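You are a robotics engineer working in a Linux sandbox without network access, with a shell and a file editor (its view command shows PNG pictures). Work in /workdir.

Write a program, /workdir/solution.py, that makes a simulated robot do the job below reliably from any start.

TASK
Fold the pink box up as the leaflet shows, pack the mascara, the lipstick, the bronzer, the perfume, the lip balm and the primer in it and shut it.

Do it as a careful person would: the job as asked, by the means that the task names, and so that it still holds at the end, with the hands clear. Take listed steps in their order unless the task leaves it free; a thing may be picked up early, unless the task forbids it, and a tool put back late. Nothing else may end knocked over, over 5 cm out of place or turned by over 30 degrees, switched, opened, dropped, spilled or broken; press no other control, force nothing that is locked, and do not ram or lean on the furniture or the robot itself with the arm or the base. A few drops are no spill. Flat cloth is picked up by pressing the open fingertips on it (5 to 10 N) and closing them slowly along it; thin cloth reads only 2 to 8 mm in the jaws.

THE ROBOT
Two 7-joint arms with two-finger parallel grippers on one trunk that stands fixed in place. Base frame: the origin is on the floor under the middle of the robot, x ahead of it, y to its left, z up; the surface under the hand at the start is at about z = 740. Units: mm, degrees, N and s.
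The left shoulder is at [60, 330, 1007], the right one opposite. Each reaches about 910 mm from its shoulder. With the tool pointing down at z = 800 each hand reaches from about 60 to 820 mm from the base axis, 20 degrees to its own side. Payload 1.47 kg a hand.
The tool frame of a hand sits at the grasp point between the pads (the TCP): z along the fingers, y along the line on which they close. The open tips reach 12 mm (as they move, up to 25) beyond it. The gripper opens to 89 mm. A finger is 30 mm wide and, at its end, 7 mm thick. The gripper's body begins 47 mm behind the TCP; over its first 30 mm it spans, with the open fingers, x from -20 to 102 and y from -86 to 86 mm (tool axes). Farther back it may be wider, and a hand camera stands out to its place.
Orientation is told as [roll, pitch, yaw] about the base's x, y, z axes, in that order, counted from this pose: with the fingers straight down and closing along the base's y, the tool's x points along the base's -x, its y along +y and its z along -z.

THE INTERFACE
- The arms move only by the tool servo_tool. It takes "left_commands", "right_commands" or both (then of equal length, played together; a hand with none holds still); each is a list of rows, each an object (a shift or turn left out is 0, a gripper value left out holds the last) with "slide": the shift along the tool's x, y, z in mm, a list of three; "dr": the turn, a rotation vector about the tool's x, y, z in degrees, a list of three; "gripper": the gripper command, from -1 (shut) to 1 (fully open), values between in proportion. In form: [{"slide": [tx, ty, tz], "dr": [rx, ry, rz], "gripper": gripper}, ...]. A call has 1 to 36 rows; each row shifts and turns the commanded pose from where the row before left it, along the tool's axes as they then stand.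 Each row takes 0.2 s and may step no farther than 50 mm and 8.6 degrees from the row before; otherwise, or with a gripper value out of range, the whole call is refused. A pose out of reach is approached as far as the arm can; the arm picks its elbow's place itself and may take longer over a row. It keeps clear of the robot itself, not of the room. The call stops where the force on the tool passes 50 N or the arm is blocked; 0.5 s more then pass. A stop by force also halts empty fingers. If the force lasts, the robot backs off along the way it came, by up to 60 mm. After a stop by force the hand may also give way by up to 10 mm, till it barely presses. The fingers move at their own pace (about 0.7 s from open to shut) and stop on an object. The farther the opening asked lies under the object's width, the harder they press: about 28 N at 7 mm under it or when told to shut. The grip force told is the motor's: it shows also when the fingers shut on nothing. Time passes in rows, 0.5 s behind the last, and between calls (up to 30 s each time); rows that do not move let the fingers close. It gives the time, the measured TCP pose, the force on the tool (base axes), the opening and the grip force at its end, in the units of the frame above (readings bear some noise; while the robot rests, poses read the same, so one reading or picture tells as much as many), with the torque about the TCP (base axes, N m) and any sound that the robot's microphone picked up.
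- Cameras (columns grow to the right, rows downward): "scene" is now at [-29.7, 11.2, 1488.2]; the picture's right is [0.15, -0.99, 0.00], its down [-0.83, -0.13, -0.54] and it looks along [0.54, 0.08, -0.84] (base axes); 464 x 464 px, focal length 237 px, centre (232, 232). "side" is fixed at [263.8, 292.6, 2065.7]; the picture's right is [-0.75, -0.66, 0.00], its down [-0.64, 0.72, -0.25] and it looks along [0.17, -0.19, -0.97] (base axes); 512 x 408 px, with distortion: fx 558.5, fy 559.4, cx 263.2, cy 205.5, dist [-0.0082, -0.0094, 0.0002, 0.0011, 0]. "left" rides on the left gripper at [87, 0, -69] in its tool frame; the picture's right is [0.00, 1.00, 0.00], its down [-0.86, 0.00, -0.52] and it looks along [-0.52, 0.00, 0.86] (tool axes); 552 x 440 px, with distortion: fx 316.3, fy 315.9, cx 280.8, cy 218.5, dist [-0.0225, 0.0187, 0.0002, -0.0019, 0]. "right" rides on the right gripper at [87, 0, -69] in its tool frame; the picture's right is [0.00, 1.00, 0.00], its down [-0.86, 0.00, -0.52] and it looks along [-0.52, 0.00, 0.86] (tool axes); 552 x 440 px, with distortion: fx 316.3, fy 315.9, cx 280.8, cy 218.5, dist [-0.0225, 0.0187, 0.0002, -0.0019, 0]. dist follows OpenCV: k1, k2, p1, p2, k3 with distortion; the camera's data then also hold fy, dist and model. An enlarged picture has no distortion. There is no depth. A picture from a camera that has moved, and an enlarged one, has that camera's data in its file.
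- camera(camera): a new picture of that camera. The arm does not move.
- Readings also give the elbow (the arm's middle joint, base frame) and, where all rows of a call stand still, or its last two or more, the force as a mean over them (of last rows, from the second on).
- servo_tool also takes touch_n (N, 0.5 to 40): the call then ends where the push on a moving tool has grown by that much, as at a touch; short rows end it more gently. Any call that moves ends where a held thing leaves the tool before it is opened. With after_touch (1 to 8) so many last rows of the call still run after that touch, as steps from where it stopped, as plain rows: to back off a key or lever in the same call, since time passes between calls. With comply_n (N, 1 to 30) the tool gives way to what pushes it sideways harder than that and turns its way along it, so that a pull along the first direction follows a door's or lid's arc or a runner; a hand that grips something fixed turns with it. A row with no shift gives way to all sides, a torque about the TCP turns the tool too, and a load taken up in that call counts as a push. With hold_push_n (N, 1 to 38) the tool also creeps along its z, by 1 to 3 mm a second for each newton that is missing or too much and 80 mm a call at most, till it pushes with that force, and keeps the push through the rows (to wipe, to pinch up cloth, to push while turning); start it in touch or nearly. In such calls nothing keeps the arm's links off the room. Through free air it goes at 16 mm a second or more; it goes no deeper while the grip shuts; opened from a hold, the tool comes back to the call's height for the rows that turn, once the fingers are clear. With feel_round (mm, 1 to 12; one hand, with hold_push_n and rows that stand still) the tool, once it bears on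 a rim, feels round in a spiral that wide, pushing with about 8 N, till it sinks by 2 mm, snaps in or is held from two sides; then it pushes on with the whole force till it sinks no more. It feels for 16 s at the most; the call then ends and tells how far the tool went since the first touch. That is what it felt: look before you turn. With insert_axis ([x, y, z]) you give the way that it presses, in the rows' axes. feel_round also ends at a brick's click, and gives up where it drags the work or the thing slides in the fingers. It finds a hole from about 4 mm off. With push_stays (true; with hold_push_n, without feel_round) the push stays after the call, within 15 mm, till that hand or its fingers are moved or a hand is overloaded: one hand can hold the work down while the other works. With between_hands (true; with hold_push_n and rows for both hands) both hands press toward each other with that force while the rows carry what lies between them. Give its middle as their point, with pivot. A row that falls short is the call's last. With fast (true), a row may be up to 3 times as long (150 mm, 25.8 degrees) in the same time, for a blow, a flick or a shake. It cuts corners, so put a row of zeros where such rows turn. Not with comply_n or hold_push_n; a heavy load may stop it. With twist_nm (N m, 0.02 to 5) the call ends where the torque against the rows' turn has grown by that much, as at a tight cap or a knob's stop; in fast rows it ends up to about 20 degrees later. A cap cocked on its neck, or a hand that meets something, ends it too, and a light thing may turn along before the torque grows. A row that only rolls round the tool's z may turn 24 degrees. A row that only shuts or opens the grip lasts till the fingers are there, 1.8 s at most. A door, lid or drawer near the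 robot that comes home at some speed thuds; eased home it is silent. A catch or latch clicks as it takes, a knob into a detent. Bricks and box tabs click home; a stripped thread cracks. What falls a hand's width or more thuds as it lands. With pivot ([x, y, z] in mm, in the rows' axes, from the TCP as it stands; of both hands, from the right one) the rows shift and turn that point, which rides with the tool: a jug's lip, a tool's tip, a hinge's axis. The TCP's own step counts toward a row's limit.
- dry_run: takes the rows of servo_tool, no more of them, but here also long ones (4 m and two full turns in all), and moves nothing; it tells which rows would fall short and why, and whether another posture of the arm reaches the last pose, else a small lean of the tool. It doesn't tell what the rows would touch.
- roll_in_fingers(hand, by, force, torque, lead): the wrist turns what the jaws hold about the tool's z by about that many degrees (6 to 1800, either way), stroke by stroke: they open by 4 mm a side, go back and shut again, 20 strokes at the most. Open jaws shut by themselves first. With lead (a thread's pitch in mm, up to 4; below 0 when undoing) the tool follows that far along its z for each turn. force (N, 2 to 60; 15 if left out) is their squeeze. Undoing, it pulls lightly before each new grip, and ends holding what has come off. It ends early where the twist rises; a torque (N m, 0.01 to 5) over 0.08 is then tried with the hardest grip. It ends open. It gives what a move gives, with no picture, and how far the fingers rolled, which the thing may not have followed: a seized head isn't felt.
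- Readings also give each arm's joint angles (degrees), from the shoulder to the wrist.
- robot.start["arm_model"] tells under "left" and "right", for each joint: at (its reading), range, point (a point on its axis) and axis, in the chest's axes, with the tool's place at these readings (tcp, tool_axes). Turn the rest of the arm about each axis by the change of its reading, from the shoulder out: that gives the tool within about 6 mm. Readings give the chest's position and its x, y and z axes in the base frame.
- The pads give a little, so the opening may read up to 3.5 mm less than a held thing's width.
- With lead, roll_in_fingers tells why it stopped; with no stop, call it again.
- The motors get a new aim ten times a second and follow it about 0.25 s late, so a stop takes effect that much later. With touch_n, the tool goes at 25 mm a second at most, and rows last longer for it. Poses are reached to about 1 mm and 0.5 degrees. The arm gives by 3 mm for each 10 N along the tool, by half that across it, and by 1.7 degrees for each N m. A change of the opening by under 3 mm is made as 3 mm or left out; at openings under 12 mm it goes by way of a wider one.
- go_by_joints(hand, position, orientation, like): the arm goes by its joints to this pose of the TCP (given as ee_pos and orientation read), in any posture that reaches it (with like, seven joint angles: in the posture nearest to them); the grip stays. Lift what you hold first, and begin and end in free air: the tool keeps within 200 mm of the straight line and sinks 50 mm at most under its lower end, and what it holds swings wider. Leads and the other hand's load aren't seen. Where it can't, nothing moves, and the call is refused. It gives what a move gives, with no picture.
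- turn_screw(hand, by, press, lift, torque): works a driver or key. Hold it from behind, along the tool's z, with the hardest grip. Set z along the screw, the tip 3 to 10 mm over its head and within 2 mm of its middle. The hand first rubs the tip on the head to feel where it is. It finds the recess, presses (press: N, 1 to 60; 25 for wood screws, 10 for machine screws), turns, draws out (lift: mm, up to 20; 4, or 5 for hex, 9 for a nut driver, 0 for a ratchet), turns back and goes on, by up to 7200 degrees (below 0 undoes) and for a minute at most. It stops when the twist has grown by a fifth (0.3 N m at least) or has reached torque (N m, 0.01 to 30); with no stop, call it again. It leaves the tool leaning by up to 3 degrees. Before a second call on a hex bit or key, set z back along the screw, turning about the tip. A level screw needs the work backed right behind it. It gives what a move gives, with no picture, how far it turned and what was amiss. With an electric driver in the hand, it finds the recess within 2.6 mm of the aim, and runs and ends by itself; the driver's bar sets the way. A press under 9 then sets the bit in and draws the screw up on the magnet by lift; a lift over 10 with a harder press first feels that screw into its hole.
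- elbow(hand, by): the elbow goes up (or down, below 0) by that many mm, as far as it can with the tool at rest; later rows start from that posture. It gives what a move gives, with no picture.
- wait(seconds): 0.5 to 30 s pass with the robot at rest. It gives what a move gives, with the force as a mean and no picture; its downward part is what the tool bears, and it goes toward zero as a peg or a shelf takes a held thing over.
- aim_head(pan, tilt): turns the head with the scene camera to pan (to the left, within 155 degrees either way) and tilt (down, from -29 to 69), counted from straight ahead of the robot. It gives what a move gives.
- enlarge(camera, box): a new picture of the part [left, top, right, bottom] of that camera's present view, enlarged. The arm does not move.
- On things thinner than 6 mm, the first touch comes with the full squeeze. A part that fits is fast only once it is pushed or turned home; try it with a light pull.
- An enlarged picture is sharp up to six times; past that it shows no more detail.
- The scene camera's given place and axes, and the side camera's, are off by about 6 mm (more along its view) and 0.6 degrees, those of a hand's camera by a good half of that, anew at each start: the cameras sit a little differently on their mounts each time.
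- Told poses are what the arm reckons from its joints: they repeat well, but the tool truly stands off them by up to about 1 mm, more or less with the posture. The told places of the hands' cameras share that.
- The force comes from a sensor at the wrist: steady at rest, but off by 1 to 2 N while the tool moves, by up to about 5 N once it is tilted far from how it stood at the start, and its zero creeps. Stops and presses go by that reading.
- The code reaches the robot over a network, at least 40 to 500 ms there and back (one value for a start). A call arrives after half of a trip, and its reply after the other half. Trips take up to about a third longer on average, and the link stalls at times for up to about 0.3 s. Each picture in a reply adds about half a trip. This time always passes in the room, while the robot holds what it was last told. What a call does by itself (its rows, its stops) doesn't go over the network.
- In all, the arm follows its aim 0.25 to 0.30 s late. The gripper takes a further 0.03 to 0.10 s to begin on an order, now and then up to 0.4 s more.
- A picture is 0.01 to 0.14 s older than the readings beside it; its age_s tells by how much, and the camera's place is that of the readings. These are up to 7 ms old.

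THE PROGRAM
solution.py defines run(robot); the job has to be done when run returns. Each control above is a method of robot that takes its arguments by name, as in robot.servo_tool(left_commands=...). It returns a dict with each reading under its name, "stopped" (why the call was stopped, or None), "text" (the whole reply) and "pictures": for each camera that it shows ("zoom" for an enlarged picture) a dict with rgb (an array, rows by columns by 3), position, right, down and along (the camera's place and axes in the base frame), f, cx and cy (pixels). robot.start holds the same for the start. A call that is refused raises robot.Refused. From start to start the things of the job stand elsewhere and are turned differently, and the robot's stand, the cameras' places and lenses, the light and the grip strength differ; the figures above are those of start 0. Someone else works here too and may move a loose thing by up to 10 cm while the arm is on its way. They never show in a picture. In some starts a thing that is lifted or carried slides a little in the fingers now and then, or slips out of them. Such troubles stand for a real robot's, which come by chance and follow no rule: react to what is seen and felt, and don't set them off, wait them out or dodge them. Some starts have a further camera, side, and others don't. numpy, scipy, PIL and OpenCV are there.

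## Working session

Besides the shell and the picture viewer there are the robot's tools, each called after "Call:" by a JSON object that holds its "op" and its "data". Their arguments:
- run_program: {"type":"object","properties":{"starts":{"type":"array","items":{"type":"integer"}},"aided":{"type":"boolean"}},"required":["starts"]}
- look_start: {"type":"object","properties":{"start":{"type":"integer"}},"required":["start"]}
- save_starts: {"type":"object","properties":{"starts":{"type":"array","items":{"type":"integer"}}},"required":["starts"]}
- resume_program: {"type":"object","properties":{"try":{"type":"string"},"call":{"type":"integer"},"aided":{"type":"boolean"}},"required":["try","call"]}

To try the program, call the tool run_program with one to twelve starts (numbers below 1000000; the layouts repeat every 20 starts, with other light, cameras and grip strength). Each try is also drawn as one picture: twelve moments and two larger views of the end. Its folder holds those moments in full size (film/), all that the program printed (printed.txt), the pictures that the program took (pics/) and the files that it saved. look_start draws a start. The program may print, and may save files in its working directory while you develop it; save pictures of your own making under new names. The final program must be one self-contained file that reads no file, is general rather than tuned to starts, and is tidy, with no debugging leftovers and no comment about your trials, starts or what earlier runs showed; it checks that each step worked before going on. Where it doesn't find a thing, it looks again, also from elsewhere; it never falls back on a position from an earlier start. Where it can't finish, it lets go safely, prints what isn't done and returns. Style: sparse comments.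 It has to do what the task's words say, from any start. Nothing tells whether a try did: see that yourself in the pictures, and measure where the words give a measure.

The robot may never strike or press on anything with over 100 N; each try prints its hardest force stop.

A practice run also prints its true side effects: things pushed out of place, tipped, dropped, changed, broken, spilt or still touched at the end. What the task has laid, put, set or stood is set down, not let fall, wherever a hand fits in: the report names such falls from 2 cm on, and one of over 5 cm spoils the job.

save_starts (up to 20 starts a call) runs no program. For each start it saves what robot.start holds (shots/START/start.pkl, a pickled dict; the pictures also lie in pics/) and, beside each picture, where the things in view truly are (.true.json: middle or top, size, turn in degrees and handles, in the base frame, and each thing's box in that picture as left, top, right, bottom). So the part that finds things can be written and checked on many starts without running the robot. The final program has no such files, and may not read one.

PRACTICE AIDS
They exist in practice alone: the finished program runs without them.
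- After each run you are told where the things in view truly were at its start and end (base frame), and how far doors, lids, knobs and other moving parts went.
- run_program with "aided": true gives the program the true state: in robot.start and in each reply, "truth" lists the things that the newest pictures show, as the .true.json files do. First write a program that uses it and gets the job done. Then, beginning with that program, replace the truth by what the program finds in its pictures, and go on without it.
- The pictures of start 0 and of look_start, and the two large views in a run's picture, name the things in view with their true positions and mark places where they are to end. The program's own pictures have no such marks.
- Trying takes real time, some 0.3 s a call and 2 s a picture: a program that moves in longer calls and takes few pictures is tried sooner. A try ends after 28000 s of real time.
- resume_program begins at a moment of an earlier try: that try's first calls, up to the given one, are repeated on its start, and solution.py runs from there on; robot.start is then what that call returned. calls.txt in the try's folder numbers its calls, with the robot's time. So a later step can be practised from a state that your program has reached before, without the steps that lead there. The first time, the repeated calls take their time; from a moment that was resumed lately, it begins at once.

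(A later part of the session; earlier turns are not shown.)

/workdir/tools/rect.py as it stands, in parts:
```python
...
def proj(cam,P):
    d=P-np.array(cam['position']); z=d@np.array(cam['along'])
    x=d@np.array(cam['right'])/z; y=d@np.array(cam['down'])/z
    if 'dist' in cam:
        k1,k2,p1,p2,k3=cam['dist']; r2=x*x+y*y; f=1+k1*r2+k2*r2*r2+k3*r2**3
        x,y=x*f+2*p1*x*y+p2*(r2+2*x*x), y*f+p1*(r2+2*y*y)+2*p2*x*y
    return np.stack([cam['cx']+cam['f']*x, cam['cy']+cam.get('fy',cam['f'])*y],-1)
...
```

View /workdir/pics/m.png

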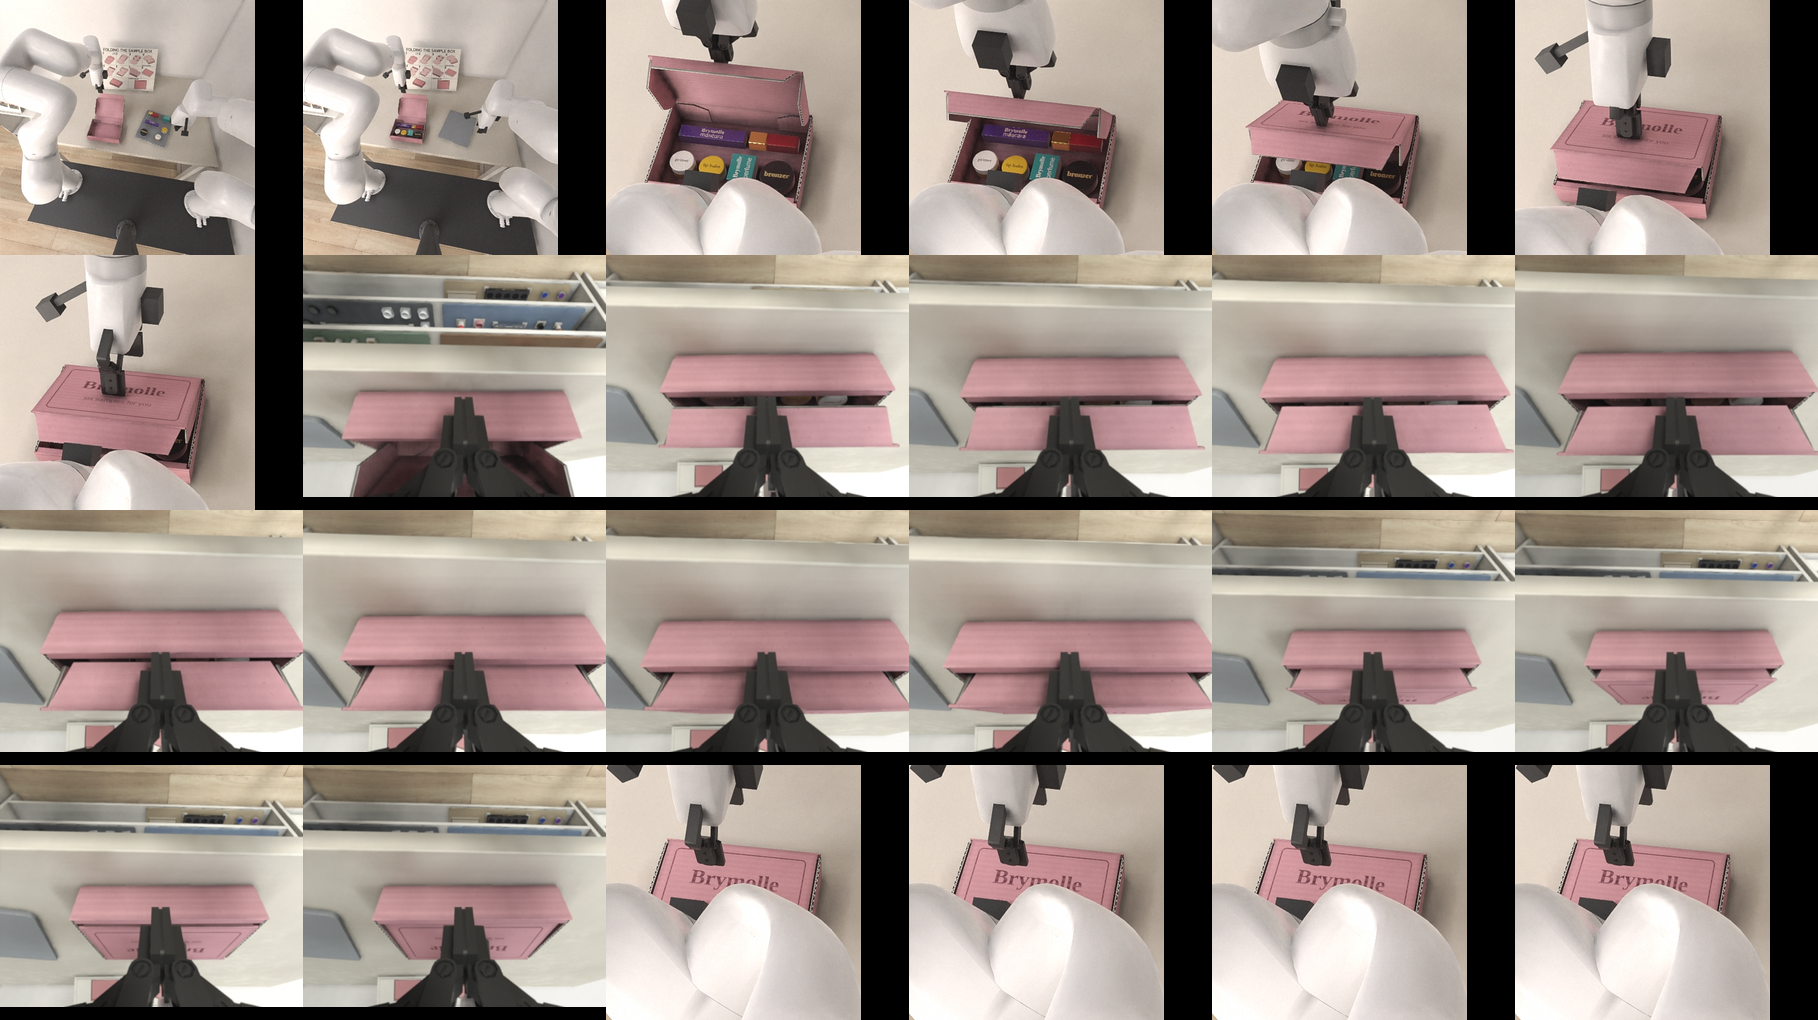

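```bash
cd /workdir; cat tools/mont.py tools/rect.py; python3 tools/mont.py pics/m.png 5 0.7 $(for i in $(seq 0 19); do echo shots/$i/pics/000_scene.png; done); python3 - <<'EOF'
import pickle, json
for i in range(20):
    s=pickle.load(open(f'/workdir/shots/{i}/start.pkl','rb'))
    t=json.load(open(f'/workdir/shots/{i}/pics/000_scene.true.json'))['things']
    b=[x for x in t if x['name']=='pink box'][0]
    w=[x for x in t if 'board' in x['name']]
    print(i, b['centre'], b['yaw']+90, b['foot_top_z'], w and (w[0]['centre'], w[0]['yaw']), s['left_ee_pos'], s['right_ee_pos'], s.get('head pan, tilt'), list(s['pictures']))
print(s.keys()); print({k:(v if k!='rgb' else v.shape) for k,v in s['pictures']['left'].items()}); print({k:(v if k!='rgb' else v.shape) for k,v in s['pictures']['scene'].items()})
EOF
```

```text
import sys, numpy as np
from PIL import Image
# usage: mont.py out cols scale files...
out=sys.argv[1]; cols=int(sys.argv[2]); sc=float(sys.argv[3]); fs=sys.argv[4:]
ims=[Image.open(f).convert('RGB') for f in fs]
ims=[i.resize((int(i.width*sc),int(i.height*sc)),Image.LANCZOS) for i in ims]
w=max(i.width for i in ims); h=max(i.height for i in ims)
M=Image.new('RGB',(w*cols,h*((len(ims)+cols-1)//cols)))
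for k,i in enumerate(ims): M.paste(i,((k%cols)*w,(k//cols)*h))
M.save(out)
import json, numpy as np, cv2, sys
from PIL import Image
def proj(cam,P):
    d=P-np.array(cam['position']); z=d@np.array(cam['along'])
    x=d@np.array(cam['right'])/z; y=d@np.array(cam['down'])/z
    if 'dist' in cam:
        k1,k2,p1,p2,k3=cam['dist']; r2=x*x+y*y; f=1+k1*r2+k2*r2*r2+k3*r2**3
        x,y=x*f+2*p1*x*y+p2*(r2+2*x*x), y*f+p1*(r2+2*y*y)+2*p2*x*y
    return np.stack([cam['cx']+cam['f']*x, cam['cy']+cam.get('fy',cam['f'])*y],-1)
def rect(f,c,yaw,u0,u1,v0,v1,s,z=743):
    cam=json.load(open(f.replace('.png','.json'))); im=np.array(Image.open(f).convert('RGB'))
    V,U=np.meshgrid(np.arange(v1,v0,-1/s),np.arange(u1,u0,-1/s))
    a=np.radians(yaw)
    P=np.stack([c[0]+U*np.cos(a)-V*np.sin(a), c[1]+U*np.sin(a)+V*np.cos(a), np.full_like(U,z)],-1)
    q=proj(cam,P).astype(np.float32)-0.5
    out=cv2.remap(im,q[...,0],q[...,1],cv2.INTER_CUBIC)
    for u in range(int(np.ceil(u0/10))*10,u1,10):
        y=int((u1-u)*s); cv2.line(out,(0,y),(8,y),(0,0,0)); 
        if u%20==0: cv2.putText(out,str(u),(10,y+4),0,0.4,(0,0,0))
        for v in range(int(np.ceil(v0/10))*10,v1,10): cv2.circle(out,(int((v1-v)*s),y),1,(0,0,255) if (u%50 or v%50) else (0,255,0),-1)
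    for v in range(int(np.ceil(v0/20))*20,v1,20):
        x=int((v1-v)*s); cv2.putText(out,str(v),(x-12,12),0,0.4,(0,0,0))
    return out
if __name__=='__main__':
    a=rect('runs/003_start0/pics/010_left.png',(429.8,180),-0.6,20,295,-160,160,3)
    b=rect('runs/004_start0/pics/014_left.png',(429.8,180),-0.6,-180,95,-160,160,3)
    Image.fromarray(np.hstack([a,b])).save('pics/m.png')
0 [430.0, 180.0, 741.0] -1.0 [740.0, 743.0] ([486.0, -104.0, 744.0], -105.0) [444.5, 130.2, 1024.6] [406.7, -220.1, 1037.7] [8.8, 57.0] ['scene', 'right', 'left', 'side']
1 [435.0, 164.0, 741.0] -2.0 [740.0, 743.0] ([484.0, -91.0, 744.0], -90.0) [446.9, 119.7, 1030.9] [431.6, -270.7, 1010.9] [2.3, 56.6] ['scene', 'right', 'left', 'side']
2 [483.0, 103.0, 741.0] -3.0 [740.0, 743.0] ([544.0, -150.0, 744.0], -87.0) [440.5, 141.9, 1048.9] [465.9, -281.2, 1007.5] [-4.3, 56.3] ['scene', 'right', 'left', 'side']
3 [484.0, 175.0, 741.0] 10.0 [740.0, 743.0] [] [436.3, 153.3, 992.3] [492.6, -277.8, 975.0] [6.6, 57.4] ['scene', 'right', 'left', 'side']
4 [521.0, 93.0, 741.0] -17.0 [740.0, 743.0] [] [441.4, 139.1, 1016.4] [378.8, -265.3, 1061.5] [-9.5, 56.6] ['scene', 'right', 'left', 'side']
5 [494.0, 175.0, 741.0] 17.0 [740.0, 743.0] ([496.0, -136.0, 744.0], 124.0) [371.4, 122.0, 1069.4] [418.0, -198.6, 1076.6] [8.1, 52.2] ['scene', 'right', 'left', 'side']
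6 [509.0, 135.0, 741.0] -9.0 [740.0, 743.0] ([511.0, -176.0, 744.0], 170.0) [446.5, 121.3, 994.0] [460.5, -270.0, 998.4] [-5.3, 44.7] ['scene', 'right', 'left', 'side']
7 [481.0, 167.0, 741.0] -2.0 [740.0, 743.0] ([433.0, -77.0, 744.0], -92.0) [440.0, 143.2, 1019.6] [413.8, -206.7, 1027.0] [5.6, 57.9] ['scene', 'right', 'left', 'side']
8 [489.0, 184.0, 741.0] 15.0 [740.0, 743.0] ([454.0, -132.0, 744.0], -98.0) [448.3, 114.3, 1017.7] [429.3, -173.0, 1000.9] [1.0, 56.2] ['scene', 'right', 'left', 'side']
9 [542.0, 125.0, 741.0] -12.0 [740.0, 743.0] ([487.0, -149.0, 744.0], 93.0) [374.8, 112.8, 1071.2] [403.8, -226.6, 1080.9] [-5.2, 54.4] ['scene', 'right', 'left', 'side']
10 [473.0, 173.0, 741.0] -10.0 [740.0, 743.0] [] [421.9, 189.2, 1017.4] [431.7, -166.3, 1073.8] [3.8, 56.3] ['scene', 'right', 'left', 'side']
11 [528.0, 175.0, 741.0] -14.0 [740.0, 743.0] ([536.0, -113.0, 744.0], -109.0) [369.4, 128.8, 1073.4] [421.8, -190.5, 1011.3] [2.6, 53.0] ['scene', 'right', 'left', 'side']
12 [556.0, 193.0, 741.0] 1.0 [740.0, 743.0] ([546.0, -127.0, 744.0], -149.0) [435.0, 158.9, 997.5] [413.5, -208.1, 1039.8] [-3.6, 54.2] ['scene', 'right', 'left', 'side']
13 [443.0, 120.0, 741.0] -2.0 [740.0, 743.0] [] [503.8, 82.9, 991.6] [419.4, -308.0, 1027.4] [-6.2, 58.0] ['scene', 'right', 'left', 'side']
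14 [494.0, 153.0, 741.0] 26.0 [740.0, 743.0] [] [431.8, 166.2, 1018.0] [409.9, -215.5, 1034.7] [4.1, 53.8] ['scene', 'right', 'left', 'side']
15 [480.0, 175.0, 741.0] 3.0 [740.0, 743.0] ([479.0, -105.0, 744.0], -175.0) [369.8, 128.6, 1077.5] [396.0, -239.1, 1024.3] [0.6, 54.7] ['scene', 'right', 'left', 'side']
16 [431.0, 193.0, 741.0] -11.0 [740.0, 743.0] [] [496.6, 214.1, 978.5] [429.5, -171.4, 1060.8] [10.2, 56.7] ['scene', 'right', 'left', 'side']
17 [495.0, 188.0, 741.0] -16.0 [740.0, 743.0] ([459.0, -123.0, 744.0], -108.0) [439.5, 146.3, 1003.2] [432.2, -165.2, 1000.1] [5.6, 58.3] ['scene', 'right', 'left', 'side']
18 [549.0, 172.0, 741.0] -19.0 [740.0, 743.0] ([547.0, -129.0, 744.0], -108.0) [438.2, 149.1, 990.4] [491.7, -266.6, 1023.6] [4.7, 52.3] ['scene', 'right', 'left', 'side']
19 [455.0, 162.0, 741.0] 32.0 [740.0, 743.0] ([503.0, -135.0, 744.0], 9.0) [444.9, 127.5, 1058.0] [485.3, -223.9, 979.7] [7.3, 56.6] ['scene', 'right', 'left', 'side']
dict_keys(['stopped', 'text', 'clock', 'left_ee_pos', 'left_orientation', 'left_wrist_force', 'left_moment', 'left_grip_width', 'left_gripper_force', 'left_joint angles', 'left_elbow', 'right_ee_pos', 'right_orientation', 'right_wrist_force', 'right_moment', 'right_grip_width', 'right_gripper_force', 'right_joint angles', 'right_elbow', 'chest position', 'chest axes', 'head pan, tilt', 'pictures', 'arm_model'])
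{'position': array([ 358.3,  127. , 1128.1]), 'right': array([7.e-04, 1.e+00, 9.e-04]), 'down': array([ 0.8556, -0.001 ,  0.5176]), 'along': array([ 5.176e-01,  4.000e-04, -8.556e-01]), 'f': 316.3, 'cx': 280.8, 'cy': 218.5, 'fy': 315.9, 'dist': array([-0.0225,  0.0187,  0.0002, -0.0019,  0.    ]), 'model': 'radial', 'age_s': 0.132, 'rgb': (440, 552, 3)}
{'position': array([ -29. ,    9.4, 1488.8]), 'right': array([ 0.1282, -0.9917,  0.    ]), 'down': array([-0.8279, -0.107 , -0.5506]), 'along': array([ 0.546 ,  0.0706, -0.8348]), 'f': 209.5, 'cx': 232.0, 'cy': 232.0, 'age_s': 0.122, 'rgb': (464, 464, 3)}
```

View /workdir/pics/m.png

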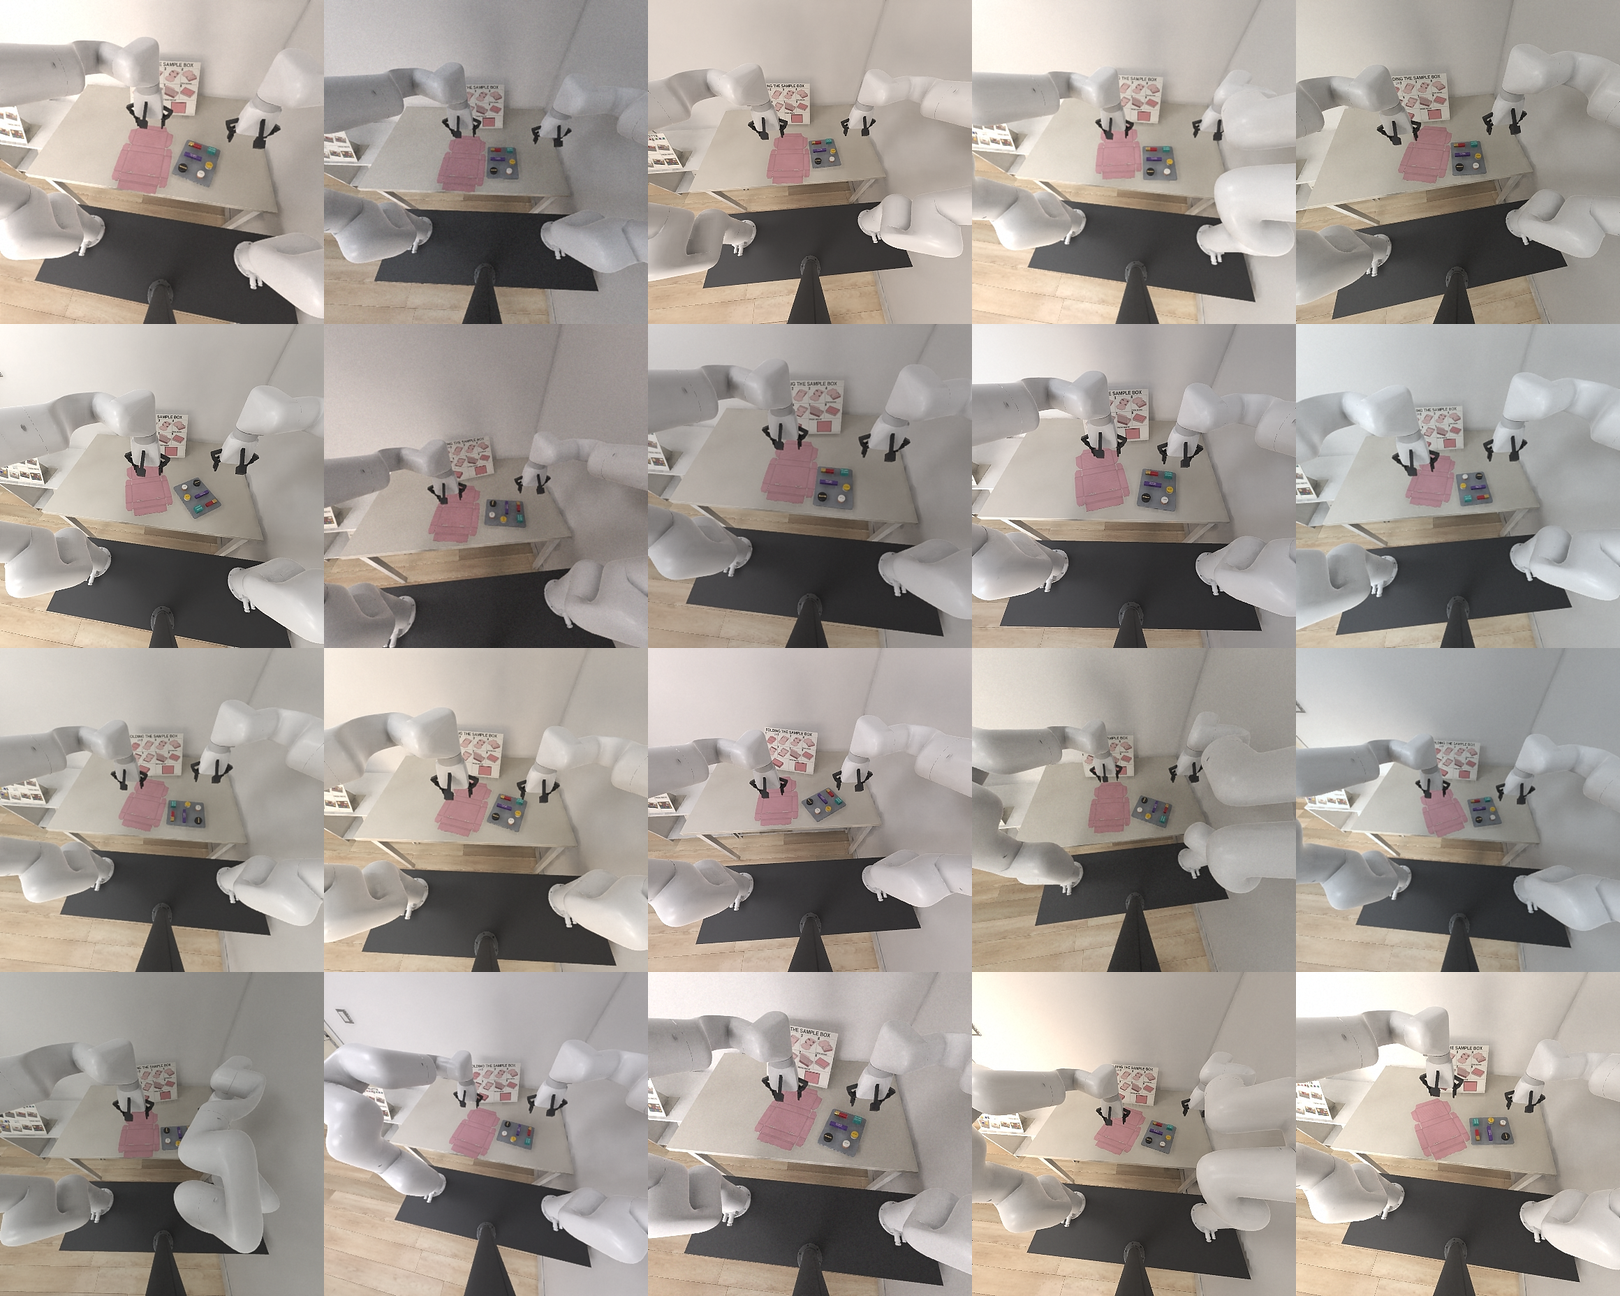

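```bash
cd /workdir; python3 - <<'EOF'
import pickle, json
for i in range(20):
    s=pickle.load(open(f'/workdir/shots/{i}/start.pkl','rb'))
    print(i, s['left_joint angles'], s['left_orientation'], '|', s['right_joint angles'], s['right_orientation'], s['chest position'])
m=s['arm_model']
for h in m:
    print(h, m[h] if not isinstance(m[h],dict) else {k:v for k,v in m[h].items()})
EOF
python3 tools/mont.py pics/m.png 5 0.6 $(for i in $(seq 0 19); do echo shots/$i/pics/000_left.png; done)
```

```text
0 [49.0, -9.2, -20.0, 116.8, -3.3, 72.0, -149.7] [0.1, 0.0, 0.1] | [20.2, -22.4, -2.2, 127.3, -0.9, 75.1, -161.7] [0.0, 0.0, 0.1] [-0.0, 0.1, 1007.2]
1 [41.0, -7.5, -11.7, 114.4, -1.6, 73.0, -150.2] [0.0, 0.1, 0.0] | [19.6, -19.8, -9.3, 129.3, -3.4, 70.3, -168.0] [-0.1, 0.0, 0.1] [-0.1, 0.1, 1007.3]
2 [86.4, -18.9, -52.0, 114.4, -14.9, 77.8, -140.8] [-0.2, 0.1, 0.1] | [61.0, -20.3, -47.7, 123.5, -15.7, 71.2, -159.7] [0.0, 0.0, -0.1] [-0.1, 0.1, 1007.2]
3 [39.4, -11.5, -13.2, 124.7, -2.9, 66.5, -152.6] [0.0, 0.0, -0.1] | [-77.1, -30.7, 72.5, 121.3, 31.0, 71.6, 162.0] [0.0, -0.1, 0.1] [0.2, 0.3, 1006.9]
4 [40.2, -10.1, -12.6, 119.4, -2.3, 70.5, -151.5] [0.0, 0.0, 0.0] | [35.3, -31.8, -18.0, 129.0, -9.4, 81.8, -158.7] [0.0, 0.1, 0.0] [0.0, -0.1, 1006.8]
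5 [48.6, -20.8, -12.2, 120.3, -4.4, 80.1, -142.1] [0.0, 0.0, 0.0] | [28.2, -18.9, -6.7, 117.8, -2.1, 81.2, -157.5] [0.0, 0.2, -0.3] [0.0, -0.2, 1007.0]
6 [40.5, -6.8, -11.6, 119.8, -1.5, 66.9, -150.3] [0.0, 0.0, 0.1] | [46.8, -16.6, -34.6, 125.7, -10.0, 68.5, -163.0] [0.0, 0.1, 0.1] [0.0, 0.1, 1006.9]
7 [34.9, -10.6, -8.0, 119.4, -1.6, 71.0, -152.5] [0.0, 0.0, 0.0] | [27.1, -20.2, -6.8, 127.1, -2.4, 73.0, -158.6] [0.0, 0.0, 0.0] [0.1, 0.0, 1007.0]
8 [34.9, -6.5, -5.5, 115.6, -0.6, 70.8, -150.4] [0.0, 0.0, 0.0] | [41.8, -15.0, -17.1, 126.2, -4.6, 68.2, -153.0] [0.1, 0.0, 0.0] [0.2, -0.0, 1006.9]
9 [60.7, -20.3, -21.5, 118.6, -7.4, 80.5, -138.4] [0.0, 0.0, 0.0] | [49.7, -26.3, -25.5, 120.6, -11.1, 83.6, -152.2] [0.0, 0.0, 0.0] [-0.1, 0.1, 1007.1]
10 [45.7, -18.6, -21.4, 126.1, -7.0, 71.5, -152.5] [0.0, 0.0, 0.0] | [45.7, -15.0, -19.0, 114.1, -4.9, 80.2, -151.9] [0.0, 0.0, 0.0] [-0.0, -0.1, 1007.0]
11 [48.4, -21.8, -12.5, 120.4, -4.7, 81.0, -142.4] [0.1, 0.0, 0.0] | [33.9, -17.6, -11.4, 127.2, -3.7, 70.1, -155.7] [0.0, 0.0, 0.1] [0.1, -0.1, 1007.0]
12 [39.3, -12.4, -13.6, 124.7, -3.2, 67.4, -152.8] [0.0, 0.0, 0.0] | [20.6, -20.5, -1.3, 125.5, -0.4, 74.9, -160.6] [0.1, -0.1, 0.0] [-0.1, 0.0, 1006.9]
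13 [5.2, 7.1, 25.2, 105.1, -3.2, 68.5, -148.5] [0.0, 0.0, 0.0] | [-49.3, -33.1, 41.9, 128.6, 21.9, 78.1, 163.0] [0.0, -0.1, -0.1] [0.0, -0.1, 1006.9]
14 [39.4, -14.2, -14.1, 122.9, -3.6, 70.9, -153.1] [0.0, -0.1, 0.0] | [20.3, -21.5, -1.8, 127.1, -0.7, 74.4, -161.1] [0.0, 0.0, -0.1] [-0.1, 0.1, 1006.9]
15 [61.0, -23.2, -22.4, 119.6, -8.7, 82.1, -138.5] [0.0, 0.0, 0.1] | [-70.0, -62.9, 53.3, 127.5, 46.2, 98.3, 149.8] [0.0, -0.1, 0.2] [-0.0, 0.0, 1007.0]
16 [21.3, -3.8, -6.3, 119.3, -0.5, 64.5, -164.8] [0.1, 0.0, -0.1] | [43.6, -15.8, -17.6, 117.0, -4.9, 78.2, -152.5] [-0.1, 0.0, 0.1] [-0.0, -0.1, 1007.0]
17 [63.9, -12.9, -35.0, 122.0, -7.9, 68.8, -147.5] [0.0, 0.0, 0.1] | [49.9, -14.4, -23.7, 125.2, -6.2, 68.1, -150.9] [0.0, 0.0, 0.0] [-0.0, -0.0, 1007.0]
18 [39.5, -10.7, -13.1, 124.3, -2.6, 66.2, -152.2] [0.0, 0.0, 0.1] | [-76.6, -33.2, 68.7, 114.6, 31.3, 80.3, 162.7] [0.0, -0.1, -0.1] [-0.0, -0.0, 1007.0]
19 [42.5, -8.9, -13.6, 111.3, -2.1, 77.4, -150.4] [0.0, 0.0, 0.0] | [48.9, -7.7, -33.4, 121.8, -4.6, 64.7, -162.2] [0.0, 0.0, -0.1] [-0.0, -0.0, 1006.9]
left {'at': [42.52, -8.92, -13.56, 111.33, -2.14, 77.37, -150.4], 'range': [[-175.0, 175.0], [-116.0, 118.0], [-175.0, 175.0], [-3.0, 181.0], [-175.0, 175.0], [-95.0, 178.0], [-175.0, 175.0]], 'point': [[60.0, 330.0, 0.0], [60.0, 330.0, 0.0], [26.5, 360.7, 289.5], [72.0, 335.7, 297.4], [378.8, 164.8, 297.9], [378.8, 164.8, 297.9], [444.9, 127.3, 200.9]], 'axis': [[0.0, 0.0, -1.0], [0.6759, 0.737, 0.0], [0.1142, -0.1047, -0.9879], [0.4864, 0.873, -0.0363], [-0.8485, 0.4818, 0.2191], [0.4938, 0.8696, 0.0], [0.0003, -0.0002, 1.0]], 'slides': [False, False, False, False, False, False, False], 'tcp': [444.8, 127.3, 51.1], 'tool_axes': [[-1.0, -0.0002, 0.0003], [-0.0002, 1.0, 0.0002], [-0.0003, 0.0002, -1.0]]}
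right {'at': [48.89, -7.68, -33.38, 121.81, -4.62, 64.7, -162.17], 'range': [[-175.0, 175.0], [-116.0, 118.0], [-175.0, 175.0], [-3.0, 181.0], [-175.0, 175.0], [-95.0, 178.0], [-175.0, 175.0]], 'point': [[60.0, -330.0, 0.0], [60.0, -330.0, 0.0], [34.3, -359.5, 290.4], [84.6, -345.7, 296.2], [412.8, -247.3, 219.6], [412.8, -247.3, 219.6], [485.2, -224.1, 122.6]], 'axis': [[0.0, 0.0, 1.0], [-0.7535, 0.6574, 0.0], [-0.0878, -0.1007, 0.991], [-0.2708, 0.9598, 0.0735], [0.861, 0.2756, -0.4275], [-0.3046, 0.9525, 0.0006], [-0.0003, 0.0005, -1.0]], 'slides': [False, False, False, False, False, False, False], 'tcp': [485.2, -224.0, -27.2], 'tool_axes': [[-1.0, 0.0016, 0.0003], [0.0016, 1.0, 0.0005], [-0.0003, 0.0005, -1.0]]}
```

View /workdir/pics/m.png

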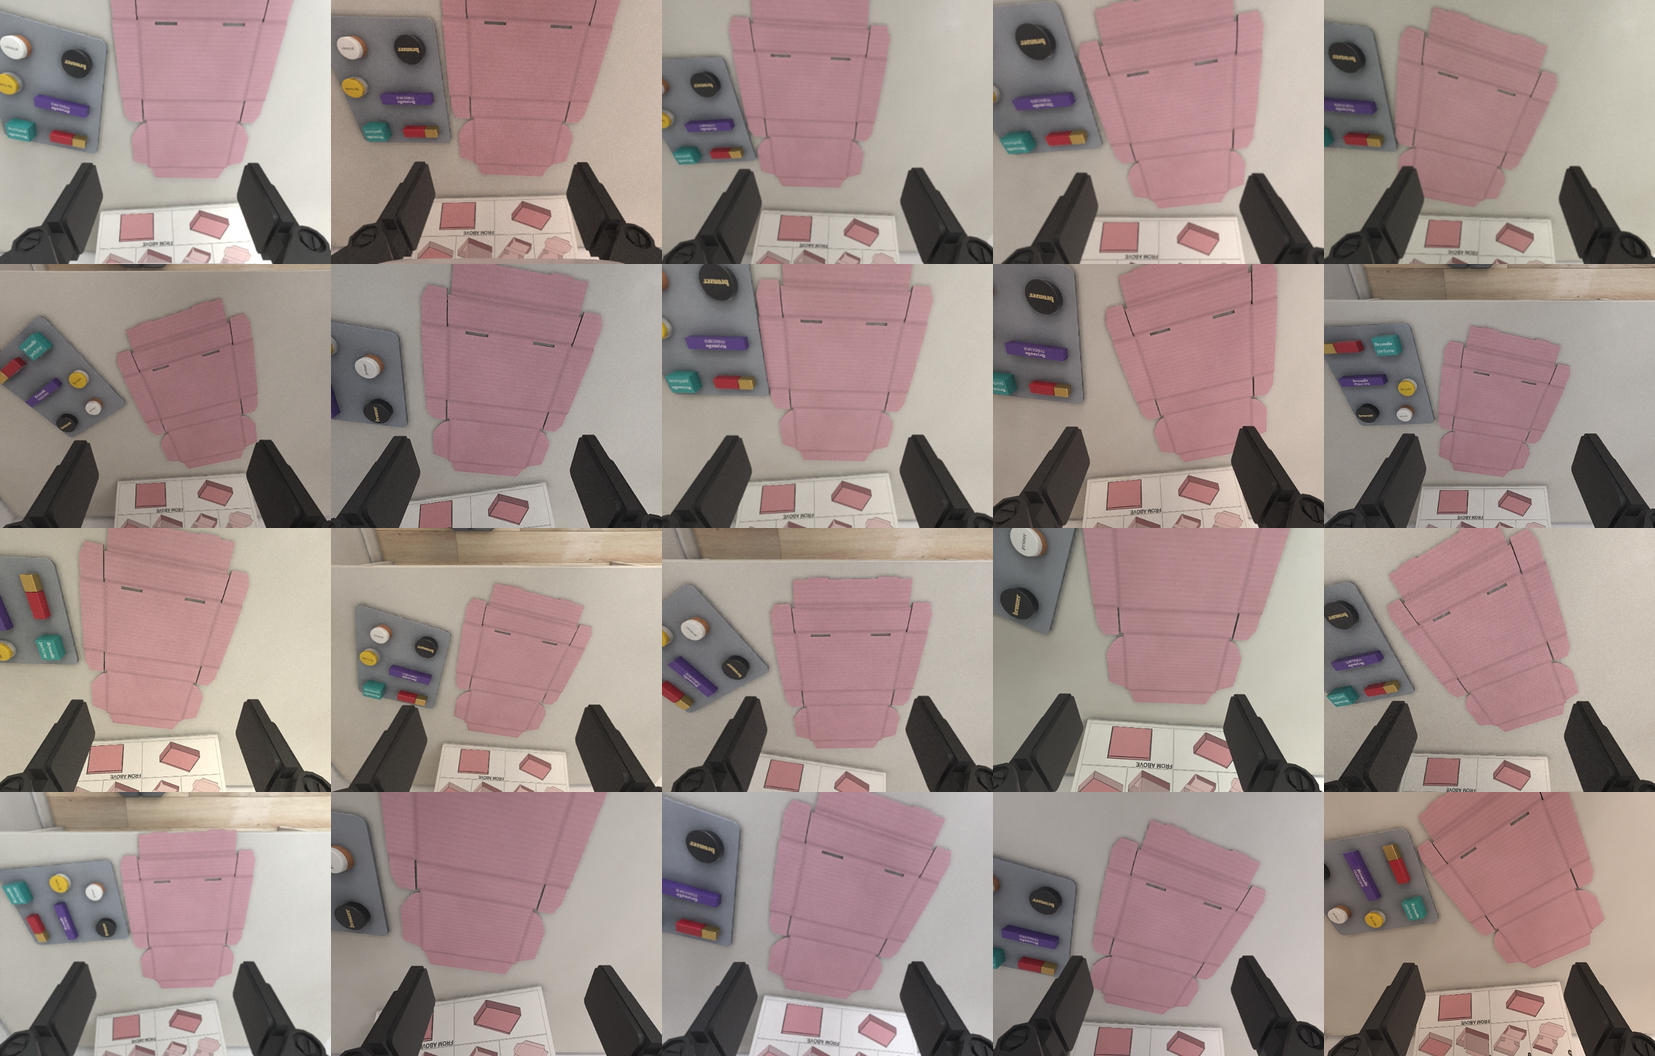

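```bash
cd /workdir; ls runs/059_start0/pics | head -20; cat runs/059_start0/pics/$(ls runs/059_start0/pics | grep zoom.json | head -1); echo; cat runs/059_start0/pics/000_scene.json; echo; python3 - <<'EOF'
import pickle, json, numpy as np, sys, cv2
sys.path.insert(0,'tools')
from rect import proj
np.set_printoptions(precision=2, suppress=True, linewidth=200)
for i in range(20):
    s=pickle.load(open(f'/workdir/shots/{i}/start.pkl','rb'))
    T={}
    for c in s['pictures']:
        for x in json.load(open(f'/workdir/shots/{i}/pics/000_{c}.true.json'))['things']: T[x['name']]=x
    for c in ('left','right','scene'):
        cam=s['pictures'][c]; im=cam['rgb'].astype(float)
        X,Y=np.meshgrid(np.arange(380,720,6),np.arange(-350,480,6))
        P=np.stack([X,Y,X*0+740],-1).reshape(-1,3); q=proj(cam,P).astype(int)
        ok=(q[:,0]>=0)&(q[:,1]>=0)&(q[:,0]<im.shape[1])&(q[:,1]<im.shape[0])
        col=im[q[ok,1],q[ok,0]]
        g=col[:,1]/col.sum(1).clip(1)
        k=col[:,1]>0.6*np.percentile(col[:,1],90); col=col[k]; g=g[k]
        w=np.median(col[g>=np.percentile(g,50)],0)
        b=T['pink box']['centre']; q=proj(cam,np.array(b,float)+[-20,-60,2]).astype(int)
        def at(q):
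            if 2<q[0]<im.shape[1]-2 and 2<q[1]<im.shape[0]-2: return im[q[1]-1:q[1]+2,q[0]-1:q[0]+2].mean((0,1))/w
        p=at(q)
        print(i,c,w,p, None if p is None else round((p[0]+p[2]-2*p[1])/p.sum(),2), end=' | ')
    print()
EOF
```

```text
356_scene.json
356_scene.png
411_scene.json
411_scene.png
417_zoom.json
417_zoom.png
419_zoom.json
419_zoom.png
421_zoom.json
421_zoom.png
424_zoom.json
424_zoom.png
426_zoom.json
426_zoom.png
429_right.json
429_right.png
432_right.json
432_right.png
434_right.json
434_right.png
{"position": [-29.8, 11.2, 1488.2], "right": [0.1538, -0.9881, 0.0], "down": [-0.829, -0.129, -0.5441], "along": [0.5376, 0.0837, -0.839], "f": 1098.1, "cx": 417.6, "cy": 259.8, "age_s": 0.083}

0 left [193. 189. 180.] [0.98 0.78 0.87] 0.11 | 0 right [154. 151. 140.] None None | 0 scene [174. 163. 150.] [1.09 0.86 0.96] 0.11 | 
1 left [182. 164. 151.] [0.9  0.7  0.78] 0.12 | 1 right [151. 145. 134.] None None | 1 scene [135. 130. 124.] [1.09 0.83 0.93] 0.13 | 
2 left [189. 183. 174.] [0.92 0.72 0.79] 0.11 | 2 right [194. 180. 165.] None None | 2 scene [189. 177. 163.] [0.95 0.74 0.82] 0.11 | 
3 left [182. 169. 159.] [1.02 0.82 0.9 ] 0.1 | 3 right [164. 156. 146.] None None | 3 scene [176. 168. 155.] [1.11 0.88 0.99] 0.11 | 
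4 left [187. 183. 169.] [0.89 0.7  0.75] 0.1 | 4 right [169. 156. 139.] [1.14 0.91 1.01] 0.11 | 4 scene [171. 165. 152.] [0.94 0.73 0.8 ] 0.11 | 
5 left [150. 141. 130.] [1.02 0.79 0.89] 0.12 | 5 right [149. 138. 122.] [1.08 0.84 0.95] 0.12 | 5 scene [164. 156. 143.] [1.06 0.82 0.93] 0.12 | 
6 left [174. 169. 164.] [0.93 0.72 0.79] 0.11 | 6 right [171. 164. 156.] None None | 6 scene [174. 163. 153.] [0.92 0.7  0.78] 0.12 | 
7 left [190. 182. 172.] [0.96 0.76 0.83] 0.11 | 7 right [185. 176. 167.] [1.11 0.89 0.98] 0.1 | 7 scene [136. 130. 122.] [1.09 0.86 0.96] 0.11 | 
8 left [174. 160. 148.] [1.04 0.82 0.91] 0.11 | 8 right [151. 143. 136.] [1.11 0.88 0.98] 0.11 | 8 scene [160. 152. 144.] [1.07 0.85 0.94] 0.11 | 
9 left [169. 164. 159.] [0.95 0.74 0.81] 0.11 | 9 right [155. 151. 142.] [1.08 0.85 0.95] 0.11 | 9 scene [168. 167. 161.] [1.01 0.79 0.87] 0.11 | 
10 left [211. 203. 183.] [0.91 0.72 0.78] 0.1 | 10 right [168. 163. 151.] [1.12 0.9  1.  ] 0.1 | 10 scene [153. 147. 135.] [1.08 0.85 0.95] 0.12 | 
11 left [183. 173. 159.] [0.97 0.77 0.85] 0.11 | 11 right [163. 158. 148.] [1.06 0.85 0.94] 0.11 | 11 scene [170. 161. 147.] [1.05 0.82 0.91] 0.11 | 
12 left [179. 172. 162.] [0.98 0.76 0.85] 0.12 | 12 right [168. 151. 138.] [1.04 0.82 0.92] 0.11 | 12 scene [164. 155. 146.] [1.05 0.82 0.92] 0.12 | 
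13 left [168. 165. 152.] [1.02 0.79 0.88] 0.12 | 13 right [162. 150. 136.] None None | 13 scene [167. 160. 147.] [0.91 0.69 0.76] 0.12 | 
14 left [190. 180. 169.] [0.95 0.75 0.83] 0.11 | 14 right [170. 160. 150.] [1.11 0.88 0.98] 0.11 | 14 scene [145. 145. 139.] [1.1  0.85 0.95] 0.12 | 
15 left [187. 184. 176.] [1.02 0.81 0.9 ] 0.11 | 15 right [177. 170. 161.] None None | 15 scene [153. 149. 140.] [0.91 0.7  0.77] 0.12 | 
16 left [184. 177. 170.] [0.83 0.64 0.71] 0.11 | 16 right [152. 148. 141.] [1.09 0.87 0.96] 0.11 | 16 scene [161. 154. 148.] [1.07 0.83 0.92] 0.12 | 
17 left [171. 168. 167.] [1.   0.8  0.87] 0.1 | 17 right [204. 198. 191.] [1.14 0.92 1.03] 0.11 | 17 scene [165. 156. 147.] [1.06 0.83 0.92] 0.11 | 
18 left [184. 177. 173.] [0.9  0.71 0.77] 0.11 | 18 right [170. 164. 150.] None None | 18 scene [165. 154. 139.] [1.05 0.81 0.9 ] 0.12 | 
19 left [168. 150. 133.] [1.03 0.8  0.9 ] 0.12 | 19 right [166. 164. 148.] None None | 19 scene [180. 169. 153.] [1.04 0.85 0.93] 0.09 | cat: runs/059_start0/pics/000_scene.json: No such file or directory
```

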